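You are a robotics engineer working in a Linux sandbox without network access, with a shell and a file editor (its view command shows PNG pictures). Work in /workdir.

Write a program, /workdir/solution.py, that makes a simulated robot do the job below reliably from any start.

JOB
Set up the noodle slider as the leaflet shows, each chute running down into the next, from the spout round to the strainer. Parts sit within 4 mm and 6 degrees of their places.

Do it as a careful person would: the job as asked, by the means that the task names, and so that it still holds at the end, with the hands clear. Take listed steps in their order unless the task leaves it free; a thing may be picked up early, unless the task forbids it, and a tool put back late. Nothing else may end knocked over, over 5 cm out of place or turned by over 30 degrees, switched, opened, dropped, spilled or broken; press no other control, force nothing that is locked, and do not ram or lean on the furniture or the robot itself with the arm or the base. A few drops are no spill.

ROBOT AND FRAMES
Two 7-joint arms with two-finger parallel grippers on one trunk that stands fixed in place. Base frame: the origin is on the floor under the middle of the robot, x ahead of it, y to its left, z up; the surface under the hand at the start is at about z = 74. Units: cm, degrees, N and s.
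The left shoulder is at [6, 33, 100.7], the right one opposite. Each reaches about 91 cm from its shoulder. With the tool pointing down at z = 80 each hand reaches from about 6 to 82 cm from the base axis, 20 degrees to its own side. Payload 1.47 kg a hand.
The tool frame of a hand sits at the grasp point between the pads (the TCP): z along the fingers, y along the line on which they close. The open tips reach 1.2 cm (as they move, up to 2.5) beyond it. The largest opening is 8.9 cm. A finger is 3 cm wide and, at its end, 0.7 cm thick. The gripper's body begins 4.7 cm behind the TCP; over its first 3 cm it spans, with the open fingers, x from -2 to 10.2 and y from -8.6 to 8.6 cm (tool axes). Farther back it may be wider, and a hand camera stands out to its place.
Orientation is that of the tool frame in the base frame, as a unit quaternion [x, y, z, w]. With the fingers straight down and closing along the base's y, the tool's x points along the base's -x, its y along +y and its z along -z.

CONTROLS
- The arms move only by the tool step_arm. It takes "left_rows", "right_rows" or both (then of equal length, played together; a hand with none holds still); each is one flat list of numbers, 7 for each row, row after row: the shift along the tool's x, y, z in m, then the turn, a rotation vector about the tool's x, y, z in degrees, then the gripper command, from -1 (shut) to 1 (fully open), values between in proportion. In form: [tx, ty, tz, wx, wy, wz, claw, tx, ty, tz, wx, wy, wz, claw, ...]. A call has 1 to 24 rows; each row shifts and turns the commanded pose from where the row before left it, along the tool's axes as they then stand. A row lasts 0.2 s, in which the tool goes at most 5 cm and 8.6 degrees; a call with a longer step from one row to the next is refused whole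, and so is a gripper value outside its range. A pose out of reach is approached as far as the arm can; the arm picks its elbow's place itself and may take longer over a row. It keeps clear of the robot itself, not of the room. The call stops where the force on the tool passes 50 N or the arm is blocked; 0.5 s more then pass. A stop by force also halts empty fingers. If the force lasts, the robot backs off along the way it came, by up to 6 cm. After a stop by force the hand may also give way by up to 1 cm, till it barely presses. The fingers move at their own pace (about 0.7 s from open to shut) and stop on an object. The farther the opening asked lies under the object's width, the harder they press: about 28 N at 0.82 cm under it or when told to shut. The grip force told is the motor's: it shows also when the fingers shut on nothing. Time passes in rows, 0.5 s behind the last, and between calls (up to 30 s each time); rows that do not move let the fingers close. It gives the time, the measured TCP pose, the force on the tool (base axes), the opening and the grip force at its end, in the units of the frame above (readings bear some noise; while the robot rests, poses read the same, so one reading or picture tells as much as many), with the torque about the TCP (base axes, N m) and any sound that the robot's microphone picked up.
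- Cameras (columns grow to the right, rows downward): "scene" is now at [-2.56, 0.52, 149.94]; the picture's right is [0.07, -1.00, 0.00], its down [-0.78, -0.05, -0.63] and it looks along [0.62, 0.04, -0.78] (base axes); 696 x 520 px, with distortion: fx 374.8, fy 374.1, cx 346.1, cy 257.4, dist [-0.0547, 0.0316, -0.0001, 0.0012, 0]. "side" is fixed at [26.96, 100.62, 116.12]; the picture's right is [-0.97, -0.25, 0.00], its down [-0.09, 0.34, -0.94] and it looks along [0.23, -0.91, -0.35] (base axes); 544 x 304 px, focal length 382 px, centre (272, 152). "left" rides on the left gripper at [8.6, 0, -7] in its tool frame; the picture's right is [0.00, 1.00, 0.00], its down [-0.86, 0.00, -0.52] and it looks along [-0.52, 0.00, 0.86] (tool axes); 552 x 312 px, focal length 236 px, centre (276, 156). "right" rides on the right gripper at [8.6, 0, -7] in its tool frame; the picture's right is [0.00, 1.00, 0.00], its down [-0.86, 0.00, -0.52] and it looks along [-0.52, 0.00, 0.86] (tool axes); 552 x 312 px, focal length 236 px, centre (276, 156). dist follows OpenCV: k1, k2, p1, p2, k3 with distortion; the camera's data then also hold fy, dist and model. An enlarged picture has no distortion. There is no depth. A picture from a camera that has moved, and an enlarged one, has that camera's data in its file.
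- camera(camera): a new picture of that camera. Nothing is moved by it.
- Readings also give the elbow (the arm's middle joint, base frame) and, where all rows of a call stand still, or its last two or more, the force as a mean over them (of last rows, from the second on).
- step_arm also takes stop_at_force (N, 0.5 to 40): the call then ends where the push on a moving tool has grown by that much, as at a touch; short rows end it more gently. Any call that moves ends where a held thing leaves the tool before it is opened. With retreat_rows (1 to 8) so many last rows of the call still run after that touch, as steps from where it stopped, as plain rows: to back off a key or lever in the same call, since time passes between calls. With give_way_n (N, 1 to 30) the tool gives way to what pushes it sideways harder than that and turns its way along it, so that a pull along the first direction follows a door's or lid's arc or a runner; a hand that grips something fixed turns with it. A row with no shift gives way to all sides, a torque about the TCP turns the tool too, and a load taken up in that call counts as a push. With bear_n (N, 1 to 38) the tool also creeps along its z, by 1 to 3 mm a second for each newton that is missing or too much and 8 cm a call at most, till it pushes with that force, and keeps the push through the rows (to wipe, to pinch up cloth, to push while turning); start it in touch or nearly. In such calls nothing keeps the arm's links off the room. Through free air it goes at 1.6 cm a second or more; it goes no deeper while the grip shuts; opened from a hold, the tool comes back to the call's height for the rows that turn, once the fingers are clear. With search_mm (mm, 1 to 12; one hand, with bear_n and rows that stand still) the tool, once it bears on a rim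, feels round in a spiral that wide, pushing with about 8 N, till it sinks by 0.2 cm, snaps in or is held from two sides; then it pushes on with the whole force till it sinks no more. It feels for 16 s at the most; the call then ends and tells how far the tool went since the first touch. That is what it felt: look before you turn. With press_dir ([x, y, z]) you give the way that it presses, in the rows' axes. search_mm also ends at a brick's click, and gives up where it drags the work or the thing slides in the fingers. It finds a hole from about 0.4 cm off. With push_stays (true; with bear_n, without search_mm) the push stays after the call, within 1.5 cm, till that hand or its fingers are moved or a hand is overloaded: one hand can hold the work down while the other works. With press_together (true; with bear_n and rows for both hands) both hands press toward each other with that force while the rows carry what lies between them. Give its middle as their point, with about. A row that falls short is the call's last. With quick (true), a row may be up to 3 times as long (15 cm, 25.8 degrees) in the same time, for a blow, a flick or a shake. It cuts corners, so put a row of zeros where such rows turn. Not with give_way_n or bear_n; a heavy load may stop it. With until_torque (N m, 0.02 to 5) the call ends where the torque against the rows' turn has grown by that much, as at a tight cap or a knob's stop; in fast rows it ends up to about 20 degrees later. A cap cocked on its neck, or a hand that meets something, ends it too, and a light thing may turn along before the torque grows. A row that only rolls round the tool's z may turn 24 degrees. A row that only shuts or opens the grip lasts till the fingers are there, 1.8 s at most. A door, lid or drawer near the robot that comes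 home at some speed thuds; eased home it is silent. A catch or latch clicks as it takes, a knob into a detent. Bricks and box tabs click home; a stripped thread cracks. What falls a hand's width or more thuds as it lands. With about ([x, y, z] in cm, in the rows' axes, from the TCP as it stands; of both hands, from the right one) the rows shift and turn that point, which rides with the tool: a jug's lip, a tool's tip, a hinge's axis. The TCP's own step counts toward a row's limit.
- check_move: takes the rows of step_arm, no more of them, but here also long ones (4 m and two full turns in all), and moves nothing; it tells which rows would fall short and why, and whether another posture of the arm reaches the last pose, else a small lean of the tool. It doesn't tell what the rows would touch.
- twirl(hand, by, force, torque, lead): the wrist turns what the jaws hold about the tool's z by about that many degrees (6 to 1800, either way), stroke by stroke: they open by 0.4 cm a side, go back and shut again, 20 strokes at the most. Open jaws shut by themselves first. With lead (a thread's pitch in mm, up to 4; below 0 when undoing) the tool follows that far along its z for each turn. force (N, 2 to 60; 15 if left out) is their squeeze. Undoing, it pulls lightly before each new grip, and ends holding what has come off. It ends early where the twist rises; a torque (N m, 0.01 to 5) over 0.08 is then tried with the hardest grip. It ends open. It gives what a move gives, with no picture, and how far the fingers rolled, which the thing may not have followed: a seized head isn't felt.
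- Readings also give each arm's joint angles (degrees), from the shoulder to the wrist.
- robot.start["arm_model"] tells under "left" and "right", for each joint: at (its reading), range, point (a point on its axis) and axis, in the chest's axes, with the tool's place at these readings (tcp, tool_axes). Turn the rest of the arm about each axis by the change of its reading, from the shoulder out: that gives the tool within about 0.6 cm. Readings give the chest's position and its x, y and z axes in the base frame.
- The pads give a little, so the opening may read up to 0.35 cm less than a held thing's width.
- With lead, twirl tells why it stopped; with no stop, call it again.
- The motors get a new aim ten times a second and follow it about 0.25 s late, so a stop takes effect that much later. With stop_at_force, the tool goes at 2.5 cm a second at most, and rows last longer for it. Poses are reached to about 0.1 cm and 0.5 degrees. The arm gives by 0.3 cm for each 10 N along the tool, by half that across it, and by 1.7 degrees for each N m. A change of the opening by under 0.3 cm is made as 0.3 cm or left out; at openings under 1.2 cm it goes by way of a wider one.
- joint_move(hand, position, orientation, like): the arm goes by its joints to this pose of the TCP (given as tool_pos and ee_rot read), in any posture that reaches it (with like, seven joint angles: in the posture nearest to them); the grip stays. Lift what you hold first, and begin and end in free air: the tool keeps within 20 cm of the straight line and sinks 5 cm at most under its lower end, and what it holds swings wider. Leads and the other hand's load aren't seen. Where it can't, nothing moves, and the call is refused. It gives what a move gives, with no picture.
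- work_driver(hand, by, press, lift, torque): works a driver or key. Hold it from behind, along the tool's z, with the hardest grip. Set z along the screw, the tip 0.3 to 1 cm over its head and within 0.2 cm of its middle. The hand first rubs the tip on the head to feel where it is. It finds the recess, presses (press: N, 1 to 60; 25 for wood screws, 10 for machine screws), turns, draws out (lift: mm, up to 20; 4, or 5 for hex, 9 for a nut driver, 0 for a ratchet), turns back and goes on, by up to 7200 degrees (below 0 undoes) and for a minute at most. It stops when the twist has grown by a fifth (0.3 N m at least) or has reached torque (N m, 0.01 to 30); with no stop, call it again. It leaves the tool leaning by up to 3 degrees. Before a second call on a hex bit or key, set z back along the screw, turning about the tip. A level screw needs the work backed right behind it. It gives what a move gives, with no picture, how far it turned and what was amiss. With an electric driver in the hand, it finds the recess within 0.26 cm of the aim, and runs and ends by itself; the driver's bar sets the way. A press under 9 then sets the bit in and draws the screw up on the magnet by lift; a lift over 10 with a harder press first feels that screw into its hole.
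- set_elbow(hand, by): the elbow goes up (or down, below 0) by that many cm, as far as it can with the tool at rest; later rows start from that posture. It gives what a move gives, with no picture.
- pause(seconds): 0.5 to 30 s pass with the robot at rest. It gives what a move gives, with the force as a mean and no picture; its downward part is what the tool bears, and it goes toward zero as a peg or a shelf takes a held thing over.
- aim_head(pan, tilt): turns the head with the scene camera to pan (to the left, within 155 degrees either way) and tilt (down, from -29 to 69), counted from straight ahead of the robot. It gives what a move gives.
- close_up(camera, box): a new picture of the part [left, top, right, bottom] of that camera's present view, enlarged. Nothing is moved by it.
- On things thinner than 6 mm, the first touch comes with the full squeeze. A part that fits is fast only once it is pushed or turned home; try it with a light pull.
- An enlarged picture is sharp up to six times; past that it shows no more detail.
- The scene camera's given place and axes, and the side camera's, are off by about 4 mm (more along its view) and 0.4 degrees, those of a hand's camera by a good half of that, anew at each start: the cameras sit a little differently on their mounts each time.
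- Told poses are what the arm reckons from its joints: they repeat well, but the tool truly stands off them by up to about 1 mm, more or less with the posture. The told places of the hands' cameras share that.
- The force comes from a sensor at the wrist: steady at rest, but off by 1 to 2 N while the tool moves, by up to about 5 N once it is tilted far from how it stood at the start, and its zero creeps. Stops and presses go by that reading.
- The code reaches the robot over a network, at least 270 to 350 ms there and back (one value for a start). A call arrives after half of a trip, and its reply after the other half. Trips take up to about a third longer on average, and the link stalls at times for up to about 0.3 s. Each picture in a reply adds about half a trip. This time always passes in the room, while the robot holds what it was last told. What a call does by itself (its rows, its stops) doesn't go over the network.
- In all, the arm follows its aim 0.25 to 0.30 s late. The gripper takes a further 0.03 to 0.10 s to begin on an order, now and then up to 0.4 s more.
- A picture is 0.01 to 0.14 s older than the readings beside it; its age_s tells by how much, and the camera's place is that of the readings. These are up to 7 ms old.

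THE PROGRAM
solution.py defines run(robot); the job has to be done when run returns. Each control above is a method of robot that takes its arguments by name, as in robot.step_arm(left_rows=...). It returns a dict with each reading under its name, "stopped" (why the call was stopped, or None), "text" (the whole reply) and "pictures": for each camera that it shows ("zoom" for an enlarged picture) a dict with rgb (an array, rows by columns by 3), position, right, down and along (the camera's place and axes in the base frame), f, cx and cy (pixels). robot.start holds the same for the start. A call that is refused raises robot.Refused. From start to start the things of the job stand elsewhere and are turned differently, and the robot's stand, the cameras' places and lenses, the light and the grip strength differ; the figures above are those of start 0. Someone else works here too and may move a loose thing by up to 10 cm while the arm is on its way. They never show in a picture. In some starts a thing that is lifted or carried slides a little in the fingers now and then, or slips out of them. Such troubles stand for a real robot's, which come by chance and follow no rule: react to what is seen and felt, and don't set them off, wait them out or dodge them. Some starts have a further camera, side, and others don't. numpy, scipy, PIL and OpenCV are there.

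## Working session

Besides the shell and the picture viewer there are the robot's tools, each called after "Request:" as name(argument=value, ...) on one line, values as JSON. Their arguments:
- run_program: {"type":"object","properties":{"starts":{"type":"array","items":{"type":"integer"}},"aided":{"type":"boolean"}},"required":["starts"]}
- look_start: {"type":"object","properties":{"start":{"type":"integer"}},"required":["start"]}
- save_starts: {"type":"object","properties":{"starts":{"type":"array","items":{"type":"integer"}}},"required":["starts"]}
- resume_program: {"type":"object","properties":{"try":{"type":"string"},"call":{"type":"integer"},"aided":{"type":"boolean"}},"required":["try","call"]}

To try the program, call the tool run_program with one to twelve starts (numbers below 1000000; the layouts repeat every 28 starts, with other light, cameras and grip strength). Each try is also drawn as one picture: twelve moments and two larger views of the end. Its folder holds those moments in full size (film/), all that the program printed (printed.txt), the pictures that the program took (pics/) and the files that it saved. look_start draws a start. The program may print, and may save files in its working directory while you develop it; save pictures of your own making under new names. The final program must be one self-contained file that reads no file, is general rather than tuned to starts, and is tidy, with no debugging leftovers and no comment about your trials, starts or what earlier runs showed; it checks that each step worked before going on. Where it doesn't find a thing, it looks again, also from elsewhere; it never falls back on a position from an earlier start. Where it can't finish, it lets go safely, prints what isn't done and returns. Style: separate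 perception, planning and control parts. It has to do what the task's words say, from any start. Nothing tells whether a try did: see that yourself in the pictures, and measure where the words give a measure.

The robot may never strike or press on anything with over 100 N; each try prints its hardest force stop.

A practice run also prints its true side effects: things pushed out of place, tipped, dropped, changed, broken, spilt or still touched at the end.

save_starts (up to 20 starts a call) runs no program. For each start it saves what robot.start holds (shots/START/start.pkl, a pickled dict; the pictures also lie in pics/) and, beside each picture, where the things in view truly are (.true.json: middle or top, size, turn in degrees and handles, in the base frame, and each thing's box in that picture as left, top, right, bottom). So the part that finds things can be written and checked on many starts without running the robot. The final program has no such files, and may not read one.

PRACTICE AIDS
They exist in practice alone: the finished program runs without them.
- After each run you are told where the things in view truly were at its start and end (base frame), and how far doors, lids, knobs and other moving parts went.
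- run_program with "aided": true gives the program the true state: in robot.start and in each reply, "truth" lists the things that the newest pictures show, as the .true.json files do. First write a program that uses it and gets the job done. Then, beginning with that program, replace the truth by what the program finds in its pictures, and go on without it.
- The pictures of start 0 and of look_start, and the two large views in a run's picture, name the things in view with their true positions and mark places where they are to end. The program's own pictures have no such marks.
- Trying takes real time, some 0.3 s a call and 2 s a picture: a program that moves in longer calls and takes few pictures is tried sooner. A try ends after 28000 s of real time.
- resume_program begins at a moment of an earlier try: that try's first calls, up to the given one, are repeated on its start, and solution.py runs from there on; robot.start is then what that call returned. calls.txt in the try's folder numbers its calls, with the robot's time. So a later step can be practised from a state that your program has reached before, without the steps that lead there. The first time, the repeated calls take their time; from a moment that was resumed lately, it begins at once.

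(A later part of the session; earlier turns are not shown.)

```bash
cd /workdir && cat dev.py | head -120; cat src/25_parts.py; cat src/60_job.py
```

```text
import glob,json,pickle,time,os
for _f in sorted(glob.glob('/workdir/src/*.py')):
    if os.path.basename(_f)<os.environ.get('UPTO','99'): exec(compile(open(_f).read(),_f,'exec'))
from montage import montage
np.set_printoptions(precision=2,suppress=True,linewidth=200)
def load(f): return pickle.load(open(f,'rb'))
def undist(p):
    if 'dist' not in p: return p
    K=np.array([[p['f'],0,p['cx']-.5],[0,p['fy'],p['cy']-.5],[0,0,1]]); K2=K.copy(); K2[1,1]=p['f']
    return {**p,'rgb':cv2.undistort(p['rgb'],K,np.array(p['dist']),None,K2)}
def mkview(p,corr=np.eye(4)):
    if isinstance(p,str): p=load(p)
    p=undist(p); return View(p,camera_pose(p)@corr,table_tone(p['rgb'],TABLE_TONE))
def overlay(v,bodies,others=(),scale=1.0,text=''):
    im=cv2.resize(np.ascontiguousarray(v.rgb[:,:,::-1].clip(0,255).astype(np.uint8)),None,fx=scale,fy=scale,interpolation=cv2.INTER_CUBIC)
    for S,T in bodies:
        pts=visible_edges(v,S,T,others)[0]
        for u in v.project(apply(T,pts)): cv2.circle(im,tuple(np.round(((u+.5)*scale-.5)*8).astype(int).tolist()),4,(255,0,255),-1,cv2.LINE_AA,3)
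    cv2.putText(im,text,(4,14),0,.45,(0,255,255),1)
    return im
def truth(st):
    d={}
    for f in glob.glob(f'/workdir/shots/{st}/pics/*.true.json'):
        for t in json.load(open(f))['things']: d[(t['name'],tuple(t['centre']))]=t
    return list(d.values())
def tpose(t,S):
    return shift(t['centre'][0],t['centre'][1],t['foot_top_z'][0])@turn(Z,t['yaw'])@shift(-S.centre[0],-S.centre[1])
KINDS={'shortest pillar':PILLARS[0],'short pillar':PILLARS[1],'tall pillar':PILLARS[2],'tallest pillar':PILLARS[3],'noodle chute':CHUTE,'water pump':PUMP,'noodle strainer':STRAINER,'dipping cup':CUP,'riser pipe':RISER,'water spout':SPOUT,'slider base':BASE,'pillar holder':HOLDER,'slider leaflet':LEAFLET}
def true_things(st): return [Thing(t['name'],KINDS[t['name']],tpose(t,KINDS[t['name']].shape)) for t in truth(st)]
def run_views(d):
    out={}
    for e in load(f'runs/{d}/log.pkl'):
        if e[0]=='view':
            _,n,cam,f,mid,pose,tone,err=e
            v=View({'rgb':cv2.imread(f'runs/{d}/v{n:03d}.png')[:,:,::-1],'f':f,'cx':mid[0]+.5,'cy':mid[1]+.5},pose,tone); v.camera=cam; v.error=err; out[n]=v
    return out
SH={"base": BASE, "holder": HOLDER, "leaflet": LEAFLET, "carton": CARTON, "riser": RISER, "cup": CUP, "strainer": STRAINER, "pump": PUMP, "chute": CHUTE, "spout": SPOUT, **{f"p{k}": p for k, p in enumerate(PILLARS)}}
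def shp(n): return SH[n].shape if isinstance(n,str) else finger_shape(n)
def run_fits(d): return [e[1] for e in load(f'runs/{d}/log.pkl') if e[0]=='fit']
def unpack(r,V):
    vs=[V[n] for n in r['views']]
    for v,s in zip(vs,r['screens']): v.screens=[(shp(n),p) for n,p in s]
    return vs,shp(r['shape']),[(shp(n),p) for n,p in r['others']]


# ---------------------------------------------------------- grasps and steps

DOWN = make_pose(rotation=np.diag([-1.0, 1.0, -1.0]))
LEANS = (0, 12, -12, 24, -24, 36, -36, 48, -48)


@dataclass(eq=False)
class Grasp:
    pose: np.ndarray      # the tool in the part's frame
    width: float          # of the part between the pads
    cost: float = 0.0
    family: tuple = None  # the same for grasps that differ only by a symmetry of the part


def grasps_at(point, width, depth, headings, period=360, leans=LEANS, cost=0.0):
    """Grasps from above whose finger tips pass the point by depth, leaning about the closing line.
    A lean towards the camera's side costs extra, since the part is then seen edge-on."""
    back = shift(z=depth - finger_reach(width))
    return [Grasp(shift(*point) @ turn(Z, yaw) @ turn(Y, lean) @ DOWN @ back, width,
                  cost + (lean < -15) + (lean < -30), (point, yaw % period, lean)) for yaw in headings for lean in leans]


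def pinches_in(frames, width, depth, cost=0.0):
    """Grasps that come down a frame's z and close along its y; the fingers' foremost corner passes its origin by depth."""
    backs = {lean: shift(z=depth - finger_reach(width) - 1.55 * abs(np.sin(np.radians(lean)))) for lean in (0, 15, -15, 30, -30)}
    poses = [(turn(Z, yaw) @ turn(Y, lean) @ DOWN @ back, lean) for yaw in (0, 180) for lean, back in backs.items()]
    return [Grasp(frame @ pose, width, cost + abs(lean) / 20) for frame in frames for pose, lean in poses]


def frames_round(z, step, roll=0):
    """Frames on the axis of a part that face out to all sides; unrolled, their x lies along the axis."""
    return [shift(z=z) @ turn(Z, yaw) @ turn(Y, 90) @ turn(Z, roll) for yaw in np.arange(0, 360, step)]


@dataclass(eq=False)
class Kind:
    shape: Shape
    turns: int = 1                                    # how often it repeats in a turn about its z
    headings: range = (0,)                            # the turns in which it is searched for
    lookalikes: tuple = (0,)                          # turns about its middle that look much the same
    grasps: list = field(default_factory=list)        # with which it can be mounted
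    pinches: list = field(default_factory=list)       # with which it can be picked up however it lies
    marks: list = field(default_factory=list)         # (point, radius): where its pose shows best
    entry: float = PEG_LENGTH                         # how high it is held up where it misses its seat
    play: float = 0.17                                # how far off it may come down and still go in
    nudge: float = 3.0                                # the push with which it is tried on its seat,
    twists: tuple = (0,)                              # and the turns in which it is tried
    credible: float = 0.5                             # the least credit at which it counts as found

    def symmetries(self):
        return [turn(Z, 360 * k / self.turns) for k in range(self.turns)]

    def nearest(self, pose, other):
        """Of the poses that are the same as this one by symmetry, the nearest to the other."""
        return min((pose @ symmetry for symmetry in self.symmetries()), key=lambda same: angle_between(same, other))

    def alike(self, pose):
        return [self.shape.turned(pose, turn(Z, angle)) for angle in self.lookalikes]


def rod_kind(length, radius, colour, nodes=0):
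    """Grasps square to the pegs are best: fingers that slip onto a skewed peg twist the rod and what it stands in."""
    holds, skews = [(1.3, 0)] if length > 7 else [(1.0, 0), (0.6, 2)], [(0, 0), (22.5, 1), (45, 4), (67.5, 1)]
    grasps, pinches, end = [], [], min(length / 7, 2)
    for (hold, cost), (skew, extra) in itertools.product(holds, skews):
        point = 0, 0, length - PEG_LENGTH - hold
        grasps += grasps_at(point, 2 * radius, hold, np.arange(skew, 360, 90), 90, cost=cost + extra)
    for z in np.linspace(end, length - end, int(length / 2.2) + 3):
        cost = abs(z / length - 0.35) * 4 + 4 * (z > length - 3.9)
        pinches += pinches_in(frames_round(z, 7.5), 2 * radius, radius - 0.42, cost)
    if length < 7:
        pinches += pinches_in(frames_round(length / 2, 15, 90), length, 0.6, 5)
    marks = [((0, 0, length - 1.5), 2.6), ((0, 0, 1.5), 2.6)] if length > 7 else [((0, 0, length / 2), 3.6)]
    shape = rod_shape(length, radius, colour, nodes)
    return Kind(shape, 4, (0,), (0, 30, 60), grasps, pinches, marks, nudge=8, twists=(0, 4, -4))


def bowl_kind(height, colour, hold, girth):
    """It is held across its rim or, for want of room, by its wall; girth is its width a little over the waist."""
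    flare = np.degrees(0.56 / (height - 0.8))
    wall = shift(0, 2.42, height) @ turn(X, -flare) @ DOWN @ shift(z=1.2 - finger_reach(0.85))
    grasps = grasps_at((0, 0, height), 5.5, hold, range(0, 360, 15), 15)
    grasps += [Grasp(turn(Z, yaw) @ wall @ turn(Z, flip), 0.85, 2.4, ("wall", flip))
               for yaw in range(0, 360, 15) for flip in (0, 180)]
    from_below = [shift(z=1.3) @ turn(Z, yaw) @ turn(Y, 180) for yaw in range(0, 180, 15)]
    pinches = (pinches_in(from_below + frames_round(1.3, 15), girth, 0.9) +
               pinches_in(frames_round(height / 2, 15, 90), height, -0.8, 3))
    return Kind(bowl_shape(height, colour), 24, (0,), (0,), grasps, pinches, [((0, 0, height / 2), 4.6)], 0.42, 0.1)


def pump_kind():
    grasps = grasps_at((0, 0, PUMP_HEIGHT - 0.8), 4.4, 0.6, range(0, 360, 90), 90)
    ends = [shift(z=2) @ turn(Z, yaw) @ turn(Y, side) for yaw in (0, 90) for side in (0, 180)]
    pinches = pinches_in(ends + frames_round(2, 90), 4.4, -0.2) + pinches_in(frames_round(2, 90, 90), 4.0, -0.2)
    marks = [((0, 0, 2.5), 4.4)]
    return Kind(pump_shape(), 4, range(0, 90, 15), (0,), grasps, pinches, marks, RIM_HEIGHT, 0.08, twists=(0, 1, -1))


def chute_kind():
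    """It is picked up across the trough from above, below or an end, by one wall, by its socket or by its closed end."""
    rims = [shift(z=CHUTE_LEVEL) @ turn(Y, CHUTE_SLOPE) @ shift(x) for x in (-5, -2.5, 2.5, 5)]
    walls = [rim @ turn(X, -11 * side) @ shift(y=1.95 * side) for rim in rims for side in (1, -1)]
    ends = [rims[k] @ shift(2.7 * end, 0, -0.8) @ turn(Y, 90 * end) for k, end in ((0, -1), (-1, 1))]
    pinches = (pinches_in(rims, 4.2, 1.5) + pinches_in([rim @ turn(Y, 180) for rim in rims], 4.14, -0.4, 1.0) +
               pinches_in(walls, 0.33, 0.4, 1.5) + pinches_in(frames_round(-0.55, 90)[1::2], 2.38, 0.1) +
               pinches_in([turn(Z, yaw) @ turn(Y, 180) for yaw in (0, 90)], 2.38, 1.15) +
               pinches_in([rims[0] @ shift(-1.8, 0, -1.02) @ turn(X, side) for side in (90, -90)], 2.05, 0.8, 1.5) +
               pinches_in(ends, 4.2, 2.5, 1.0))
    return Kind(chute_shape(), 1, range(0, 360, 15), (0, 180), grasps_at((0, 0, CHUTE_LEVEL), 4.2, 1.6, (0, 180)),
                pinches, [((-4.2, 0, 3.8), 4.6), ((4.2, 0, 2.8), 4.6)])


def spout_kind():
    """It is picked up by its tube."""
    grasps = (grasps_at((0, 0, 1.7), 2.22, 0.9, (0, 180)) +
              grasps_at((0, 0, 2.2), 2.22, 0.5, (0, 180), leans=(24, -24, 36, -36)))
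    pinches = pinches_in([shift(4.3, 0, 3.25) @ turn(X, roll) for roll in range(-100, 101, 10)], 1.42, 0.45)
    return Kind(spout_shape(), 1, range(0, 360, 15), (0, 180), grasps, pinches, [((0.6, 0, 2), 3.2), ((6.6, 0, 2), 3.2)])


BASE = Kind(base_shape(), 1, range(0, 360, 10), (0, 180))
HOLDER = Kind(holder_shape(), 2, range(0, 180, 10), credible=0.3)
LEAFLET = Kind(leaflet_shape(), 1, range(-140, -39, 5))
CARTON = Kind(carton_shape(), 2, range(0, 180, 10), credible=0.4)
PILLARS = [rod_kind(length, 1.1, GREEN, k + 1) for k, length in enumerate(PILLAR_LENGTHS)]
RISER = rod_kind(RISER_LENGTH, 0.95, WHITE)
RODS = [*PILLARS, RISER]
CUP, STRAINER = bowl_kind(5.42, RED, 1.6, 4.9), bowl_kind(3.1, YELLOW, 0.75, 5.3)
PUMP, CHUTE, SPOUT = pump_kind(), chute_kind(), spout_kind()


@dataclass(eq=False)
class Thing:
    name: str
    kind: Kind
    pose: np.ndarray = None       # as last seen
    step: "Step" = None           # the step by which it is mounted
    lost: bool = True
    astray: bool = False          # it is lost and may well have fallen over
    held_by: "Arm" = None

    @property
    def body(self):
        return self.kind.shape, self.pose

    @property
    def centre(self):
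        return apply(self.pose, self.kind.shape.centre)

    @property
    def stands(self):
        return not (self.astray or self.held_by) and tilt_of(self.pose) < 3


@dataclass(eq=False)
class Step:
    name: str
    kind: Kind
    seat: np.ndarray              # the part's place on its carrier
    carrier: "Step" = None        # None stands for the base
    sags: tuple = (np.eye(4),)    # how its own weight may tip it in the play of the pegs; best the first way

    @property
    def place(self):
        """The part's place on the base."""
        return self.seat if self.carrier is None else self.carrier.place @ self.seat


def leaflet_steps():
    """Cup, strainer and pump, the pillars, the chutes from the lowest up, the riser, the spout."""
    sunk = shift(z=-PEG_LENGTH)
    pump = Step("pump", PUMP, PUMP_SEAT)
    pillars = [Step(f"{size} pillar", kind, hole @ sunk)
               for size, kind, hole in zip(("shortest", "short", "tall", "tallest"), PILLARS, PILLAR_HOLES)]
    chutes = [Step(f"chute on the {pillar.name}", CHUTE, shift(z=length) @ sunk @ turn(Z, 180), pillar)
              for pillar, length in zip(pillars, PILLAR_LENGTHS)]
    riser = Step("riser pipe", RISER, shift(z=PUMP_HEIGHT) @ sunk, pump)
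    spout = Step("spout", SPOUT, shift(z=RISER_LENGTH) @ sunk, riser,
                 tuple(shift(0.7, y, 0.08) @ turn(Y, 5) @ turn(X, -3 * y) for y in (0, 0.6, -0.6)))
    return [Step("dipping cup", CUP, CUP_SEAT), Step("strainer", STRAINER, STRAINER_SEAT), pump,
            pillars[0], *pillars[:0:-1], *chutes, riser, spout]


# ------------------------------------------------------------------- the job

HEAD_PANS, HEAD_TILT = (3.0, 18.0, -14.0), 52.0
ATTEMPTS = 8


def is_parked(arm):
    return distance_between(arm.pose, PARKING[arm.side]) < 2


class Job:
    def __init__(self, robot):
        self.link = Link(robot)
        self.arms = {side: Arm(self.link, side) for side in SHOULDERS}
        self.eyes = Eyes(self.link, self.arms)
        self.scene = Scene(leaflet_steps())
        self.calibrated = False
        self.plan = None                  # under way
        self.failed = []                  # the reaches of plans that were broken off
        self.setbacks = Counter()         # by step

    # Getting about

    def partner(self, arm):
        return next(other for other in self.arms.values() if other is not arm)

    def obstacles(self, arm=None, but=None):
        """All that stands about but one thing and, for an arm, the other arm with what that holds."""
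        bodies, level = [thing.body for thing in self.scene.placed(but)], self.scene.table
        if arm:
            other = self.partner(arm)
            bodies += [*limb_bodies(other.side, other.pose), (HAND_SHAPE, other.pose)]
            bodies += other.bodies[:1] if other.thing is but else other.bodies
        return Obstacles(bodies, min(level, but.kind.shape.bottom(but.pose)) if but else level)

    def route(self, arm, goal):
        way = arm.side, arm.pose, goal, arm.load, self.obstacles(arm)
        route = plan_route(*way) or plan_route(*way, caution=0.3)
        if route is None:
            raise Trouble(f"the {arm.side} hand has no clear way")
        return route

    def travel(self, arm, goal):
        if all(map(is_parked, self.arms.values())):
            # Taken by the joints, the long sweep doesn't roll the upper arm.
            with suppress(Trouble):
                arm.jump(high_over(arm.side, goal[:3, 3]))
        arm.move(*self.route(arm, goal))
        arm.raise_elbow()

    def park(self, arm):
        if not is_parked(arm):
            arm.raise_elbow()
            arm.move(*self.route(arm, PARKING[arm.side]))
            if arm.twisted:
                arm.jump(PARKING[arm.side])

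    # Looking

    def scene_views(self):
        middle = np.array([50, 0, TABLE + 3]) if self.scene.base.pose is None else self.scene.base.centre
< truncated lines 290-305 >
...ds: where the head sees something like it, where it was, and then all over."""
        self.link.call("aim_head", pan=HEAD_PANS[0], tilt=HEAD_TILT)
        last = self.scene.base.centre if part.pose is None else part.centre
        lookouts = [np.array([x, y, self.scene.table]) for x in (38, 62) for y in (-48, -24, 0, 24, 48)]
        lookouts.sort(key=lambda point: np.linalg.norm(point - last))
        visited = []
        for point in self.scene.traces_of(part, self.scene_views()[1:]) + [last] + lookouts:
            if part.lost and all(np.linalg.norm(point - other) > 8 for other in visited):
                visited.append(point)
                if views := self.views_round(point):
                    self.scene.locate(part, views)
        for arm in self.arms.values():
            self.park(arm)

    def views_round(self, point):
        """Views of the point from three sides, by the hand that gets at it best."""
        obstacles, sides = self.obstacles(), sorted(SHOULDERS, key=lambda side: np.linalg.norm(point - SHOULDERS[side]))
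        options = [(side, plan_viewpoints(side, point, distance, 3, obstacles)) for distance in (30, 38) for side in sides]
        side, tools = max(options, key=lambda option: len(option[1]))
        arm, views = self.arms[side], []
        self.park(self.partner(arm))
        arm.opening = FULL_OPENING
        for tool in tools:
            with suppress(Trouble):
                self.travel(arm, tool)
                views.append(self.eyes.view(side))
        return views

    def calibrate(self):
        """Finds the errors of the cameras' mounts and colours, and the table's height, from views of the base."""
        base, poses = self.scene.base, []
        others = self.scene.bodies(base)
        for side, arm in self.arms.items():
            views, fits = [], []
            for tool in plan_viewpoints(side, base.centre, 31, 4, self.obstacles()):
                self.travel(arm, tool)
                view = self.eyes.view(side)
                fit = fit_pose([view], BASE.shape, base.pose, (0.7, 0.7, 0.5, 0.6, 0.6, 1), others)
                if fit.quality > 0.6:
                    views.append(view)
                    fits.append(fit)
            if len(fits) < 2:
                raise Trouble("the base doesn't show well")
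            poses.append(self.eyes.calibrate(side, views, fits, upright(base.pose), (1, 1, 0.15, 0.03, 0.03, 2), (0.3, 0.3)))
            self.park(arm)
        self.scene.rebase(upright(np.mean(poses, axis=0)))
        self.eyes.view("scene")
        view = self.eyes.view_of("scene", base.centre, 15)
        fit = fit_pose([view], BASE.shape, base.pose, (0.8, 0.8, 0.8, 0.6, 0.6, 1), others)
        if fit.quality > 0.6:
            self.eyes.calibrate("scene", [view], [fit], base.pose, np.full(6, 0.01), (0.5, 0.45))
        self.calibrated = True

    def measure(self, arm, thing, guesses, spread):
        return self.scene.measure(thing, self.eyes.views_of(arm.side, thing.kind, guesses[0]), guesses, spread)

    def measure_hold(self, arm):
        """Sees how the held part sits in the fingers; tells whether it showed."""
        views = self.eyes.views_of(arm.side, arm.thing.kind, arm.pose @ arm.hold)
        hold = self.scene.measure_hold(arm.thing.kind, views, self.eyes.tool_in(arm.side, views[0]), arm.hold)
        if hold is not None:
            arm.hold = hold
        arm.thing.pose = arm.pose @ arm.hold
        return hold is not None

    def measure_seat(self, step, setting):
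        """Looks at the step's seat from two sides, with the empty hand turned as it will set the part in."""
        arm, carrier = self.arms[setting.side], self.scene.carrier_of(step)
        seat = apply(self.scene.place_of(step), (0, 0, step.kind.entry / 2))
        corners = apply(carrier.pose, carrier.kind.shape.corners)
        landmarks = corners[np.linalg.norm(corners - seat, axis=1) < 3.8]
        nearby = [thing.body for thing in self.scene.placed() if np.linalg.norm(thing.centre - seat) < 22]
        arm.opening, views = 1.5, []
        glances = plan_glances(arm.side, setting.above, arm.opening, landmarks, self.obstacles(), nearby)
        for tool in sorted(glances, key=lambda tool: distance_between(tool, arm.pose)):
            self.travel(arm, tool)
            views.append(self.eyes.view_of(arm.side, seat, 4.5))
        if not self.scene.measure_seat(step, views, seat):
            raise Trouble(f"the seat for the {step.name} isn't where it should be")

    # Choosing how

    def bias(self, reach):
        """Reaches like those that failed cost more, and so do changes to the plan that is under way."""
        cost = 0.5 * sum(map(reach.resembles, self.failed))
        if self.plan:
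            planned = self.plan.taking if isinstance(reach, Taking) else self.plan.setting
            cost += angle_between(reach.tool, planned.tool) / 60 + 3 * (reach.side != planned.side)
        return cost

    def planner(self, part, step):
        return Planner(self.scene, part, self.scene.base.pose @ step.place, self.obstacles(but=part), self.bias)

    def make_plan(self, parts, step):
        """Plans for the first of the parts that one hand can bring to the step's place, or else two."""
        planners = [self.planner(part, step) for part in parts]
        for way, planner in itertools.product((Planner.direct, Planner.by_handover), planners):
            if plan := way(planner):
                self.plan = plan
                return plan
        for part in parts:
            part.lost = True
        raise Trouble("no grasp takes the part to its place")

    # Moving parts

    def approach(self, taking, revise):
        """Brings the hand before the part and looks at it from there, till revise() gives a taking from about there."""
        thing = taking.thing
        for look in range(5):
            arm, hover = self.arms[taking.side], taking.tool @ shift(z=-HOVER)
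            if not thing.held_by:
                self.park(self.partner(arm))
            arm.opening = taking.room[1]
            if look and distance_between(hover, arm.pose) < 2 and angle_between(hover, arm.pose) < 12:
                arm.move(hover)
                return taking
            self.travel(arm, hover)
            spread = (0.35, 0.35, 0.12, 0.3, 0.3, 10) if thing.stands else (0.4, 0.4, 0.4, 3, 3, 10)
            if not self.measure(arm, thing, [thing.pose] if look or thing.held_by else thing.kind.alike(thing.pose), spread):
                raise Trouble(f"the {thing.name} isn't where it should be")
            taking = revise()
        raise Trouble(f"the {thing.name} doesn't stay in its place")

    def take(self, taking, revise):
        """Grips the part and gives the arm that holds it."""
        taking = self.approach(taking, revise)
        arm, thing = self.arms[taking.side], taking.thing
        spread = (0.2, 0.2, 0.1, 0.3, 0.3, 2) if thing.stands else (0.2, 0.2, 0.2, 1.5, 1.5, 3)
        if arm.feel(taking.tool, force=6, pace=0.5):
            if distance_between(arm.pose, taking.tool) > 0.5:
                raise Trouble(f"the fingers met something before the {thing.name}")
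            arm.slide(-0.2 * arm.pose[:3, 2], pace=0.2)
        elif self.measure(arm, thing, [thing.pose], spread):
            if distance_between(arm.pose, thing.pose @ taking.grasp.pose) > 0.08:
                arm.move(thing.pose @ taking.grasp.pose)
        elif thing.stands:
            raise Trouble(f"the {thing.name} is no longer between the fingers")
        arm.grip(thing, taking.grasp.width)
        thing.lost = False
        return arm

    def hand_over(self, giver, step):
        """Passes the held part to the other hand, in a grasp with which that can set it in."""
        thing, taker = giver.thing, self.partner(giver)
        self.measure_hold(giver)
        handover = self.planner(thing, step).handover(giver.side, Grasp(invert(giver.hold), giver.girth))
        if handover is None:
            raise Trouble(f"the {taker.side} hand can't take over the {thing.name}")
        self.plan.setting = handover.setting
        self.travel(giver, handover.pose @ invert(giver.hold))
        self.measure_hold(giver)

        def taking():
            reach = Taking(taker.side, thing, handover.grasp, thing.pose @ handover.grasp.pose, self.obstacles(taker, thing))
            if reach.cost == np.inf:
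                raise Trouble(f"the {taker.side} hand has no room at the {thing.name}")
            return reach

        self.take(taking(), taking)
        self.let_go(giver)
        self.park(giver)
        return taker

    def set_in(self, arm, goal):
        """Brings the held part to the goal, from straight above; where it doesn't go in, it feels round."""
        kind, name = arm.thing.kind, arm.thing.name
        self.measure_hold(arm)
        self.travel(arm, shift(z=LIFT) @ goal @ invert(arm.hold))
        searches = {twist: SeatSearch(kind, goal) for twist in kind.twists}
        for number, twist in enumerate((0, *(6 * kind.twists)[:6])):
            if not self.measure_hold(arm) and number > 1:
                raise Trouble(f"the {name} doesn't show well in the fingers")
            tool = goal @ turn(Z, twist) @ invert(arm.hold)
            if self.obstacles().least_gap(arm.side, [tool], Load(arm.width)) < 0.01:
                raise Trouble(f"the fingers have no room to set the {name} in")
            if arm.insert(tool, searches[twist], 6 if number else 1):
                self.measure_hold(arm)
                if arm.thing.pose[2, 3] < goal[2, 3] + 0.5 and tilt_of(invert(goal) @ arm.thing.pose) < 3.5:
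                    return
                arm.slide((kind.entry + 1.0) * Z, pace=0.4)
        raise Trouble(f"the {name} doesn't go in")

    def let_go(self, arm):
        """Opens the fingers as far as there is room, draws the hand back and gives the thing that it held."""
        thing, obstacles = arm.part_with(), self.obstacles(arm)
        gaps = {spare: min(obstacles.hand_gap(arm.pose, arm.width + spare), 0.3) for spare in (1.6, 1.0, 0.6, 0.4)}
        arm.set_opening(arm.width + (max(gaps, key=gaps.get) if any(gaps.values()) else min(gaps)))
        arm.move(arm.pose @ shift(z=-2.5), arm.pose @ shift(z=-HOVER), pace=1.2)
        return thing

    def mount(self, step):
        parts = rank_parts(self.scene, step)
        if not parts:
            self.setbacks[step] += 2
            raise Trouble("the part is nowhere to be seen")
        part = self.make_plan(parts, step).taking.thing
        self.measure_seat(step, self.plan.setting)
        arm = self.take(self.plan.taking, lambda: self.make_plan([part], step).taking)
        arm.move(shift(z=LIFT) @ arm.pose, pace=0.8)
        if arm.side != self.plan.setting.side:
            arm = self.hand_over(arm, step)
        goal = part.kind.nearest(self.scene.place_of(step), self.plan.setting.tool @ arm.hold)
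        self.set_in(arm, goal)
        if tilt_of(step.sags[0]) > 1:
            # Eased most of the way into its sag, it doesn't tip over with a jolt.
            arm.move(poses_between(arm.side, arm.pose, part.pose @ step.sags[0] @ invert(arm.hold), [0.8])[0], pace=0.2)
        self.let_go(arm)
        if not self.measure(arm, part, [goal @ sag for sag in step.sags], (0.25, 0.25, 0.3, 1.5, 1.5, 3)):
            raise Trouble(f"the {part.name} doesn't show in its place")
        if not self.scene.sits_right(step, part.pose):
            part.lost = part.astray = True
            raise Trouble(f"the {part.name} doesn't sit right")
        part.pose, part.step, part.astray = part.kind.nearest(part.pose, self.scene.base.pose @ step.place), step, False

    # Setbacks

    def back_off(self, arm):
        """Frees an empty hand from what it was at, and parks it."""
        if not is_parked(arm):
            if arm.opening < arm.width + 0.2:
                arm.set_opening(arm.width + 1.0)
            if self.obstacles(arm).least_gap(arm.side, [arm.pose], arm.load) < 2:
                arm.slide(-4 * arm.pose[:3, 2], pace=1.2)
            self.park(arm)

    def put_down(self, arm):
        """Leaves the held part in a resting place or, failing that, on whatever is under the hand."""
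        thing = arm.thing
        arm.slide(LIFT * Z, pace=0.8)
        self.measure_hold(arm)
        grasp, obstacles = Grasp(invert(arm.hold), arm.girth), self.obstacles(arm)
        places = (place for place in resting_places(self.scene, thing, arm.origin)
                  if any(s.side == arm.side and s.cost < np.inf for s in Setting.options(thing, place, [grasp], obstacles)))
        for place in itertools.islice(places, 2):
            with suppress(Trouble):
                self.set_in(arm, place)
                self.let_go(arm)
            if arm.thing is None:
                return
        arm.feel(shift(z=self.scene.table - 2 - thing.kind.shape.bottom(arm.pose @ arm.hold)) @ arm.pose, force=4, pace=0.5)
        self.let_go(arm)
        thing.lost = thing.astray = True

    def recover(self):
        """Ends whatever was under way, with both hands empty and parked."""
        for arm in sorted(self.arms.values(), key=lambda arm: arm.thing is not None):
            with suppress(Trouble):
                if arm.thing:
                    self.put_down(arm)
            with suppress(Trouble):
                if arm.thing is None:
                    self.back_off(arm)

    # From start to end

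    def prepare(self):
        for arm in self.arms.values():
            arm.slide(max(107 - arm.pose[2, 3], 0) * Z, pace=3)
            arm.jump(PARKING[arm.side])
        self.survey()
        self.calibrate()

    def assemble(self):
        """Takes the steps in their order, looking over the table before each and after the last."""
        step = self.scene.steps[0]
        for _ in range(3 * len(self.scene.steps) + ATTEMPTS):
            self.plan = None
            try:
                if not self.calibrated:
                    self.prepare()
                self.survey()
                for part in self.scene.parts:
                    if part.lost:
                        self.search(part)
                if not self.scene.undone():
                    return
                step = self.scene.undone()[0]
                self.mount(step)
            except Trouble as trouble:
                print(f"At the {step.name}: {trouble}.")
                self.setbacks[step] += 1
                self.failed += [self.plan.taking, self.plan.setting] if self.plan else []
                for part in self.scene.parts:
                    part.astray |= part.lost and self.setbacks[step] > 1
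                self.recover()
                if self.setbacks[step] >= ATTEMPTS:
                    return


def run(robot):
    job = Job(robot)
    job.assemble()
    job.recover()
    undone = ", ".join(step.name for step in job.scene.undone())
    print(f"Not done: {undone}." if undone else "The noodle slider is set up.")
```

```bash
cd /workdir && cat src/40_planning.py
```

```text
# ------------------------------------------------------------------ planning

SHOULDERS = {"left": np.array([6.0, 33.0, 100.7]), "right": np.array([6.0, -33.0, 100.7])}
PARKING = {side: shift(30, y, 112) @ turn(Z, 180) @ DOWN for side, y in (("left", 53), ("right", -53))}
UPPER_ARM, FOREARM = np.array([5.25, 29.3]), np.array([-7.75, 34.25])     # across and along each link
WRIST_OFFSET, TOOL_LENGTH = 7.6, 24.68
HOVER = 7.0       # how far before a grasp the hand stops to look
LIFT = 3.8        # how high a part is raised off its place, and carried over its seat
FAR = 3.0         # clearances beyond this count the same


@dataclass
class Postures:
    joints: np.ndarray
    links: np.ndarray         # the elbow, the wrist and the back of the hand
    strain: np.ndarray        # 0 where the arm is at ease, over 1 where it can't hold the pose


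def postures(side, tools):
    """The arm's postures, elbow up, for an array of tool poses."""
    tools = np.reshape(tools, (-1, 4, 4))
    along = tools[:, :3, 2]
    back = tools[:, :3, 3] - TOOL_LENGTH * along - SHOULDERS[side]
    upper, fore = np.hypot(*UPPER_ARM), np.hypot(*FOREARM)
    kink1, kink2 = np.arctan2(*UPPER_ARM), np.arctan2(*FOREARM)
    forearm = unit(back * (1, 1, 0))
    for _ in range(10):
        wrist = back + WRIST_OFFSET * unit(np.sum(forearm * along, 1, keepdims=True) * along - forearm)
        span, outward = np.linalg.norm(wrist, axis=1), unit(wrist * (1, 1, 0))
        bend = np.arccos(np.clip((span ** 2 - upper ** 2 - fore ** 2) / (2 * upper * fore), -1, 1))
        lift = np.arccos(wrist[:, 2] / span) - np.arctan2(fore * np.sin(bend), upper + fore * np.cos(bend))
        pitch = (lift + bend - kink2)[:, None]
        forearm = np.sin(pitch) * outward + np.cos(pitch) * Z
    sideways = np.cross(Z, outward)
    hand = np.stack([np.cross(sideways, forearm), sideways, forearm], 1) @ (tools[:, :3, :3] * (-1, -1, 1))
    mirror = -1 if side == "left" else 1
    joints = np.degrees(np.column_stack([
        mirror * np.arctan2(wrist[:, 1], wrist[:, 0]), lift - kink1, 0 * lift, bend + kink1 - kink2,
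        mirror * np.arctan2(hand[:, 1, 2], hand[:, 0, 2]), np.arccos(np.clip(hand[:, 2, 2], -1, 1)),
        mirror * np.arctan2(hand[:, 2, 1], -hand[:, 2, 0])]))
    elbow = upper * (np.sin(lift)[:, None] * outward + np.cos(lift)[:, None] * Z)
    strain = np.max([0 * span, (span - (upper + fore - 6)) / 4.5, (joints[:, 3] - 155) / 18, (35 - joints[:, 5]) / 23,
                     (np.abs(joints[:, 4]) - 45) / 55, (np.abs(joints[:, 6]) - 105) / 45], axis=0)
    return Postures(joints, np.stack([elbow, wrist, back], 1) + SHOULDERS[side], strain)


def limb_bodies(side, tool):
    """The upper arm and the forearm, from the elbow out."""
    elbow, wrist, _ = postures(side, tool).links[0]
    return [(LIMB_SHAPE, pointing(elbow, end)) for end in (SHOULDERS[side], wrist)]


def poses_between(side, start, goal, shares):
    """Tool poses on the straight way; the hand rolls the way round that the wrist allows."""
    yaws, swings = [], []
    for pose, roll in zip((start, goal), postures(side, [start, goal]).joints[:, 6]):
        swings.append(unit(np.cross(-Z, pose[:3, 2])) * (180 - tilt_of(pose)))
        about = heading(pose[:3, 3] - SHOULDERS[side]) + (roll if side == "left" else -roll)
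        yaws.append(about + wrap(heading((turn(-swings[-1]) @ pose)[:, 0]) - about))
    shares = np.asarray(shares, float)[:, None]
    swing = Rotation.from_rotvec(swings[0] + shares * (swings[1] - swings[0]), degrees=True)
    roll = Rotation.from_rotvec((180 + yaws[0] + shares * (yaws[1] - yaws[0])) * Z, degrees=True)
    poses = np.tile(np.eye(4), (len(shares), 1, 1))
    poses[:, :3, :3] = (swing * roll).as_matrix() @ DOWN[:3, :3]
    poses[:, :3, 3] = start[:3, 3] + shares * (goal[:3, 3] - start[:3, 3])
    return poses


def sweep_between(side, start, goal):
    """How far the tool goes and turns on the straight way."""
    poses = poses_between(side, start, goal, np.linspace(0, 1, 5))
    return distance_between(start, goal), 4 * max(map(angle_between, poses, poses[1:]))


def straight_in(tool):
    """Tool poses on the way from the hover to a grasp."""
    return [tool @ shift(z=-back) for back in (0, 1.5, 3, 5, HOVER)]


class Load:
    """The hand at some opening, with the shape that it may hold and that shape's pose in the tool frame."""

    def __init__(self, opening, shape=None, pose=None):
        self.boxes = np.concatenate([finger_boxes(opening), HAND_BOXES])
        self.opening, self.shape, self.pose = opening, shape, pose


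class Obstacles:
    def __init__(self, bodies, table=-np.inf):
        self.points = np.vstack([np.empty((0, 3))] + [apply(pose, shape.cloud) for shape, pose in bodies]).astype(np.float32)
        self.table = table

    def box_gap(self, frame, boxes):
        local = (self.points - frame[:3, 3].astype(np.float32)) @ frame[:3, :3].astype(np.float32)
        for axis in (2, 1, 0):
            local = local[(local[:, axis] > boxes[:, 0, axis].min() - FAR) & (local[:, axis] < boxes[:, 1, axis].max() + FAR)]
        outside = np.maximum(np.maximum(boxes[:, 0] - local[:, None], local[:, None] - boxes[:, 1]), 0)
        lowest = frame[2, 3] + (boxes * frame[2, :3]).min(1).sum(1).min()
        return min(lowest - self.table, np.sqrt((outside ** 2).sum(2).min(initial=FAR ** 2)))

    def link_gap(self, start, end, radius):
        lowest = min(start[2], end[2]) - radius
        points = self.points[self.points[:, 2] > lowest - FAR] - start
        share = np.clip(points @ (end - start) / np.sum((end - start) ** 2), 0, 1)
        nearest = np.linalg.norm(points - share[:, None] * (end - start), axis=1).min(initial=FAR + radius)
        return min(lowest - self.table, nearest - radius)

    def gap(self, tool, links, load):
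        """The clearance of arm, hand and load, up to FAR."""
        elbow, wrist, back = links
        gaps = [self.box_gap(tool, load.boxes), self.link_gap(elbow, wrist, 7.0), self.link_gap(wrist, back, 5.5),
                self.link_gap(back, apply(tool, (0, 0, -19)), 5.0)]
        if load.shape is not None:
            gaps.append(self.box_gap(tool @ load.pose, load.shape.boxes))
        return min(gaps)

    def least_gap(self, side, tools, load):
        return min(self.gap(tool, links, load) for tool, links in zip(tools, postures(side, tools).links))

    def hand_gap(self, tool, opening):
        """The clearance of the hand alone, on its straight way to or from the pose."""
        return min(self.box_gap(pose, Load(opening).boxes) for pose in straight_in(tool))


@cache
def parked_partner(side):
    """The other arm, parked, as an obstacle."""
    other = next(other for other in SHOULDERS if other != side)
    return Obstacles(limb_bodies(other, PARKING[other]) + hand_bodies(PARKING[other], FULL_OPENING))


def plan_route(side, start, goal, load, obstacles, caution=1.0):
    """The shortest of the clear ways that rise, pass at most one via point and come down; None if none is.
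    With less caution it passes things closer and strains the arm more."""
    ends = [(pose, obstacles.least_gap(side, [pose], load)) for pose in (start, goal)]
    if ends[1][1] < 0.02:
        return None
    most_strain = max(1.45 - 0.45 * caution, postures(side, [start, goal]).strain.max() + 0.05)
    rises = (0, 3, 6, 10, 15, 21, 28)
    nodes = [shift(z=rise) @ pose for pose in (start, goal) for rise in rises]
    middle = poses_between(side, start, goal, [0.5])[0]
    for x, y, z in itertools.product((32, 42, 52, 62)[load.shape is not None:], (-20, -10, 0, 10, 20), (14, 22, 30, 38, 46)):
        nodes.append(make_pose((x, middle[1, 3] + y, obstacles.table + z), middle[:3, :3]))

    @cache
    def clear(a, b):
        length, angle = sweep_between(side, nodes[a], nodes[b])
        tools = poses_between(side, nodes[a], nodes[b], np.linspace(0, 1, int(length / 1.5 + angle / 6) + 2))
        posture = postures(side, tools)
        if posture.strain.max() > most_strain:
            return False
        for k in sorted(range(len(tools)), key=lambda k: (k % 4, -k)):
            funnels = [gap - 0.15 + 0.12 * caution * max(distance_between(tools[k], end) - 2, 0) for end, gap in ends]
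            if obstacles.gap(tools[k], posture.links[k], load) < min(2.2, 3 * caution, *funnels):
                return False
        return True

    count, places = len(rises), np.array(nodes)[:, :3, 3]
    lengths = np.linalg.norm(places[:, None] - places, axis=2)
    vias = [[]] + [[k] for k in range(2 * count, len(nodes)) if postures(side, nodes[k]).strain[0] < 1]
    routes = [list(dict.fromkeys([0, up, *via, count + down, count]))
              for up in range(count) for down in range(count) for via in vias]
    for route in sorted(routes, key=lambda r: lengths[r[:-1], r[1:]].sum() + 3 * len(r) + 12 * (max(r) >= 2 * count)):
        legs = list(zip(route, route[1:]))
        if all(clear(*leg) for leg in [legs[0], legs[-1]] + legs[1:-1]):
            return [nodes[k] for k in route[1:]]
    return None


def high_over(side, point):
    """An easy pose, fingers down, above all things on the table and as nearly over the point as the arm reaches."""
    out = (point - SHOULDERS[side])[:2]
    reach = np.clip(np.linalg.norm(out), 31, 53)
    return shift(*SHOULDERS[side][:2], 113) @ turn(Z, heading(out)) @ shift(reach) @ turn(Z, 180) @ DOWN


def cheapest(options, estimate, cost):
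    """Gives the options of finite cost, the cheapest first; estimate is a lower bound that is quick to get."""
    waiting = []
    for number, option in enumerate(sorted(options, key=estimate)):
        while waiting and waiting[0][0] <= estimate(option):
            yield heapq.heappop(waiting)[2]
        if cost(option) < np.inf:
            heapq.heappush(waiting, (cost(option), number, option))
    yield from (option for _, _, option in sorted(waiting))


def crowding(gap, least):
    """The cost of a clearance."""
    return 2.5 * max(1 - gap / 1.8, 0) if gap > least else np.inf


def effort_of(side, tools, lift, steepest=60):
    """The cost of coming straight to each of the tool poses and rising from it."""
    strain = np.max([postures(side, t).strain for t in (tools, tools @ shift(z=-HOVER), shift(z=lift) @ tools)], axis=0)
    slant = np.degrees(np.arccos(np.clip(-tools[:, 2, 2], -1, 1)))
    effort = 2 * strain ** 2 + slant / 48 + (np.maximum(slant - 40, 0) / 30) ** 2
    return np.where((strain < 1) & (slant < steepest), effort, np.inf)


@dataclass(eq=False)
class Reach:
    """A hand's way to a thing in some pose."""
    side: str
    thing: Thing
    grasp: Grasp
    tool: np.ndarray
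    obstacles: Obstacles
    effort: float = 0.0

    @classmethod
    def options(cls, thing, pose, grasps, obstacles):
        tools = pose @ np.array([grasp.pose for grasp in grasps])
        return [cls(side, thing, grasp, tool, obstacles, effort + grasp.cost / 2) for side in SHOULDERS
                for grasp, tool, effort in zip(grasps, tools, effort_of(side, tools, LIFT)) if effort < np.inf]

    @property
    def above(self):
        return shift(z=LIFT) @ self.tool

    def resembles(self, other):
        close = distance_between(self.tool, other.tool) < 1 and angle_between(self.tool, other.tool) < 10
        return close and self.side == other.side

    def clearance(self, spare):
        """The room round the hand while its fingers are open by that much more than the thing's width;
        none if they brush against something as they shut."""
        openings = self.grasp.width + np.arange(0, spare, 0.4)
        if any(self.obstacles.box_gap(self.tool, Load(opening).boxes) < 0.05 for opening in openings):
            return 0.0
        tools = straight_in(self.tool) + [self.above] * (not self.thing.held_by)
        return self.obstacles.least_gap(self.side, tools, Load(self.grasp.width + spare))


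class Taking(Reach):
    @cached_property
    def room(self):
        """The clearance and the opening with which the fingers come in best."""
        own, best = Obstacles([(self.thing.kind.shape, self.tool @ invert(self.grasp.pose))]), (0.0, None)
        for spare in (2.4, 1.6, 1.0):
            if best[0] < spare / 2:
                gap = min(self.clearance(spare), 0.75 * spare)
                if gap > best[0] + 0.1 and own.hand_gap(self.tool, self.grasp.width + spare) > 0.15:
                    best = gap, self.grasp.width + spare
        return best

    @cached_property
    def cost(self):
        gap, ends = self.room[0], [self.tool @ shift(z=-HOVER), self.above]
        if gap and not self.thing.held_by and parked_partner(self.side).least_gap(self.side, ends, Load(FULL_OPENING)) < 1:
            return np.inf
        return self.effort + crowding(gap, 0.15) + 2 * (gap < 0.4)

    def leads_to(self, tool, caution):
        """Whether the lifted thing can be carried to this tool pose."""
        load = Load(self.grasp.width, self.thing.kind.shape, invert(self.grasp.pose))
        return plan_route(self.side, self.above, tool, load, self.obstacles, caution) is not None


class Setting(Reach):
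    @cached_property
    def cost(self):
        return self.effort + crowding(self.clearance(0.3), 0.05)


@dataclass
class Plan:
    """How a part is taken and set down: by one hand, or by two with a handover between them."""
    taking: Taking
    setting: Setting

    @property
    def estimate(self):
        return self.taking.effort + self.setting.effort + angle_between(self.taking.tool, self.setting.tool) / 400

    @property
    def cost(self):
        known = self.estimate + self.setting.cost - self.setting.effort
        return known + self.taking.cost - self.taking.effort if known < np.inf else known


def hands_fit(giving, taking):
    """The room that two hands have on one part while the one comes in and the other leaves."""
    if giving.pose[:3, 2] @ taking.pose[:3, 2] > 0.75:
        return 0.0
    gap = Obstacles(hand_bodies(giving.pose, giving.width)).hand_gap(taking.pose, taking.width + 1.6)
    return gap and min(gap, Obstacles(hand_bodies(taking.pose, taking.width)).hand_gap(giving.pose, giving.width + 1.0) + 0.2)


class Planner:
    """Plans how a loose part gets to its place; bias(reach) makes some reaches cost more."""

    def __init__(self, scene, thing, place, obstacles, bias=lambda reach: 0):
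        self.scene, self.thing, self.obstacles, self.bias = scene, thing, obstacles, bias
        self.settings = self.reaches(Setting, place, thing.kind.grasps)

    def reaches(self, sort, pose, grasps):
        reaches = sort.options(self.thing, pose, grasps, self.obstacles)
        for reach in reaches:
            reach.effort += self.bias(reach)
        return reaches

    def in_one_hand(self):
        """The plans without a handover, the best first."""
        plans = [Plan(taking, setting) for taking in self.reaches(Taking, self.thing.pose, self.thing.kind.grasps)
                 for setting in self.settings if (taking.side, taking.grasp.family) == (setting.side, setting.grasp.family)]
        return cheapest(plans, attrgetter("estimate"), attrgetter("cost"))

    def direct(self):
        plans = itertools.islice(self.in_one_hand(), 8)
        return next((plan for plan in plans if plan.taking.leads_to(plan.setting.above, 1.0)), None)

    def by_handover(self):
        """Where no handover suits any taking, the plan at least gets the part lifted out to a better place."""
        takings = self.reaches(Taking, self.thing.pose, self.thing.kind.pinches + self.thing.kind.grasps)
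        takings = list(itertools.islice(cheapest(takings, attrgetter("effort"), attrgetter("cost")), 30))
        pairs = ((taking, handover) for taking in takings if (handover := self.handover(taking.side, taking.grasp))
                 and taking.leads_to(handover.pose @ taking.grasp.pose, 0.3))
        if found := list(itertools.islice(pairs, 6)):
            taking, handover = min(found, key=lambda pair: pair[0].cost + pair[1].cost)
            return Plan(taking, handover.setting)
        settings = cheapest(self.settings, attrgetter("effort"), attrgetter("cost"))
        return next((Plan(takings[0], setting) for setting in settings if takings and setting.side != takings[0].side), None)

    def handover(self, side, giving):
        """How the other hand takes the part over from this one, which holds it by the given grasp."""
        fit = cache(lambda grasp: crowding(hands_fit(giving, grasp), 0.5))
        options = [(setting, grasp) for setting in self.settings if setting.side != side
                   for grasp in self.thing.kind.grasps if grasp.family == setting.grasp.family]

        def cost(option):
            return fit(option[1]) + option[0].cost if fit(option[1]) < np.inf else np.inf

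        tried = set()
        for setting, grasp in cheapest(options, lambda option: option[0].effort, cost):
            if grasp not in tried and len(tried) < 3:
                tried.add(grasp)
                if meeting := self.meeting({side: giving, setting.side: grasp}):
                    return Handover(grasp, meeting[1], setting, meeting[0] + cost((setting, grasp)))
        return None

    @cached_property
    def meeting_points(self):
        """Points in the air with their costs: low ones over a bare stretch of the table are best."""
        spots = [np.array([x, y, self.scene.table]) for x in range(34, 63, 7) for y in range(-32, 33, 8)]
        tall = self.obstacles.points[self.obstacles.points[:, 2] > self.scene.table + 1.5, :2]
        return [(height / 10 + 2 * (np.linalg.norm(tall - spot[:2], axis=1).min() < 6), shift(*spot + height * Z))
                for spot in spots if self.scene.on_table(spot, 10) for height in (10, 15, 21, 28)]

    def meeting(self, grasps):
        """The cost and the part's pose at which the two hands best hold it by these grasps; None if there is none."""
        left, right = (grasps[side].pose for side in ("left", "right"))
        across = unit(right[:3, 2] - left[:3, 2])
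        ahead = unit(np.cross(left[:3, 2] + right[:3, 2] + 0.01 * left[:3, 0], across))
        level = make_pose(rotation=[ahead, across, np.cross(ahead, across)]) @ shift(*-self.thing.kind.shape.centre)
        attitudes = [turn(Z, yaw) @ turn(X, roll) @ turn(Y, pitch) @ level
                     for yaw, roll, pitch in itertools.product((0, 30, -30, 60, -60), (0, 20, -20), range(0, 360, 30))]
        attitudes = [pose for pose in attitudes if max((pose @ left)[2, 2], (pose @ right)[2, 2]) < 0.2]
        costs, points = zip(*self.meeting_points)
        costs = np.repeat(costs, len(attitudes))
        poses = (np.array(points)[:, None] @ np.reshape(attitudes, (-1, 4, 4))).reshape(-1, 4, 4)
        for side, grasp in grasps.items():
            usable = costs < np.inf
            costs[usable] += effort_of(side, poses[usable] @ grasp.pose, 0, steepest=102)
        ranking = np.argsort(costs)[:min(80, np.sum(costs < np.inf))]
        return next(((costs[k], poses[k]) for k in ranking if self.has_room(poses[k], grasps)), None)

    def has_room(self, pose, grasps):
        """Whether the part in this pose and the arms that hold it keep clear of all things and of each other."""
        ways = {side: straight_in(pose @ grasp.pose)[::4] for side, grasp in grasps.items()}
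        left, right = (postures(side, ways[side]).links[0, 1] for side in ("left", "right"))
        if left[1] - right[1] < 15 or self.obstacles.box_gap(pose, self.thing.kind.shape.boxes) < 2.2:
            return False
        return all(obstacles.least_gap(side, ways[side], Load(grasps[side].width + 1.6)) > 2.2
                   for side, other in itertools.permutations(grasps)
                   for obstacles in (self.obstacles, Obstacles(limb_bodies(other, ways[other][0]))))


@dataclass
class Handover:
    grasp: Grasp              # of the hand that takes over
    pose: np.ndarray          # of the part while both hold it
    setting: Setting
    cost: float


def rank_parts(scene, step):
    """The loose parts that suit the step; first the one that leaves the best choice for the like steps to come."""
    parts = scene.loose(step.kind)
    if len(parts) < 2:
        return parts
    steps, costs = [s for s in scene.undone() if s.kind is step.kind], {}
    for (k, later), part in itertools.product(enumerate(steps), parts):
        mounted = [(s.kind.shape, scene.base.pose @ s.place) for s in steps[:k]]
        obstacles = Obstacles([thing.body for thing in scene.placed(*(parts if k else [part]))] + mounted, scene.table)
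        plan = next(Planner(scene, part, scene.base.pose @ later.place, obstacles).in_one_hand(), None)
        costs[part, k] = plan.cost if plan else 20 if k else 50
    orders = sorted(itertools.permutations(parts), key=lambda order: sum(costs[part, k] for k, part in enumerate(order)))
    return list(dict.fromkeys(order[0] for order in orders))


def resting_places(scene, thing, origin):
    """Poses in which a held thing can be left: in the holder, on a bare spot upright or as it lay, or where it lay."""
    kind, points = thing.kind, Obstacles([other.body for other in scene.placed()]).points[:, :2]
    origins = [] if origin is None else [origin]
    yield from (seat @ symmetry for seat in scene.holder_seats(kind) for symmetry in kind.symmetries())
    attitudes = [make_pose(rotation=pose[:3, :3]) @ shift(*-kind.shape.centre) for pose in (np.eye(4), *origins)]
    spots = [np.array([x, y, scene.table]) for x in range(32, 65, 4) for y in range(-44, 45, 4)]
    rooms = [np.linalg.norm(points - spot[:2], axis=1).min() - kind.shape.radius for spot in spots]
    costs = [np.linalg.norm(spot - thing.centre) - 5 * min(room, 8) for room, spot in zip(rooms, spots)]
    for _, room, spot in sorted(zip(costs, rooms, spots), key=itemgetter(0)):
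        if room > 2 and scene.on_table(spot, kind.shape.radius + 5):
            for attitude, yaw in itertools.product(attitudes, (0, 45, -45, 90, -90, 180)):
                yield shift(*spot) @ shift(z=-kind.shape.bottom(attitude)) @ turn(Z, yaw) @ attitude
    yield from origins


class SeatSearch:
    """Where a seat may lie off its measured place, as far as tries that came down on its rim have told."""

    def __init__(self, kind, seat):
        sides = max(kind.turns, 4)
        self.kind, self.walls = kind, np.array([(seat @ turn(Z, 360 * k / sides))[:2, 0] for k in range(sides)])
        self.offsets = kind.play * np.mgrid[-4:4.1:0.25, -4:4.1:0.25].reshape(2, -1).T
        self.chances = (1 + np.sum((self.offsets / kind.play) ** 2, axis=1)) ** -2

    def catching(self, aim, walls):
        """For each offset of the seat, the chance that a try at the aim comes down on one of these walls."""
        return 0.5 + 0.5 * np.tanh(2.5 * ((aim - self.offsets) @ walls.T).max(1) / self.kind.play - 0.75)

    def aim(self):
        likely = self.offsets[np.argsort(-self.chances)[:100]]
        return min(likely, key=lambda aim: self.catching(aim, self.walls) @ self.chances)

    def note_miss(self, aim, touch):
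        """touch is how far off its axis the part was borne; on a peg that is too little to tell the side."""
        touched = self.walls[self.walls @ touch > 0.9]
        if self.kind.entry == PEG_LENGTH or not len(touched):
            touched = self.walls
        self.chances = self.chances * (0.15 * self.catching(aim, self.walls) + 0.85 * self.catching(aim, touched))


def plan_viewpoints(side, point, distance, count, obstacles):
    """Tool poses, as different as can be, from which the empty hand's camera looks at the point."""
    azimuth = heading(point - SHOULDERS[side])
    tools = []
    for pitch, roll in itertools.product((10, -5, 25, 40), (0, 45, -45, 95, -95)):
        camera = shift(*point) @ turn(Z, azimuth + 180 + roll) @ turn(Y, CAMERA_PITCH - pitch) @ DOWN
        camera[:3, :3] = (camera @ CAMERA_MOUNT)[:3, :3]
        tool = camera @ shift(z=-distance) @ invert(CAMERA_MOUNT)
        if postures(side, tool).strain[0] < 0.7 and obstacles.least_gap(side, [tool], Load(8.8)) > 2.5:
            tools.append(tool)

    def apart(a, b):
        return angle_between(a, b) + 3 * distance_between(a @ CAMERA_MOUNT, b @ CAMERA_MOUNT)

    chosen = tools[:1]
    while len(chosen) < min(count, len(tools)):
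        chosen.append(max(tools, key=lambda tool: min(apart(tool, other) for other in chosen)))
    return sorted(chosen, key=lambda tool: postures(side, tool).joints[0, 6])


def plan_glances(side, tool, opening, landmarks, obstacles, bodies):
    """Tool poses on either side of the given one, turned like it, from which the camera sees the landmarks."""
    level = turn(Z, heading(tool[:, 1]) - 90)

    def merit(offset):
        pose = shift(*apply(level, offset)) @ tool
        to_camera = invert(pose @ CAMERA_MOUNT)
        seen = apply(to_camera, landmarks)
        rays = seen / seen[:, 2:]
        depths = cast_rays(rays, [(shape, to_camera @ place) for shape, place in [(finger_shape(opening), pose), *bodies]])[0]
        share = np.mean((depths > seen[:, 2] - 0.3) & (np.abs(rays[:, :2]) < (1.05, 0.58)).all(1) & (seen[:, 2] > 0))
        return share - 0.03 * np.linalg.norm(np.abs(offset) - (0, 4.5, 0)), pose

    glances = []
    for sign in (1, -1):
        offsets = itertools.product((-6, -3, 0, 3, 6), sign * np.array([2.5, 4.5, 7]), (0, 2, 4, 8))
        poses = (pose for _, pose in sorted(map(merit, offsets), key=itemgetter(0), reverse=True)
                 if postures(side, pose).strain[0] < 1 and obstacles.least_gap(side, [pose], Load(opening)) > 1.7)
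        glances += itertools.islice(poses, 1)
    return glances
```

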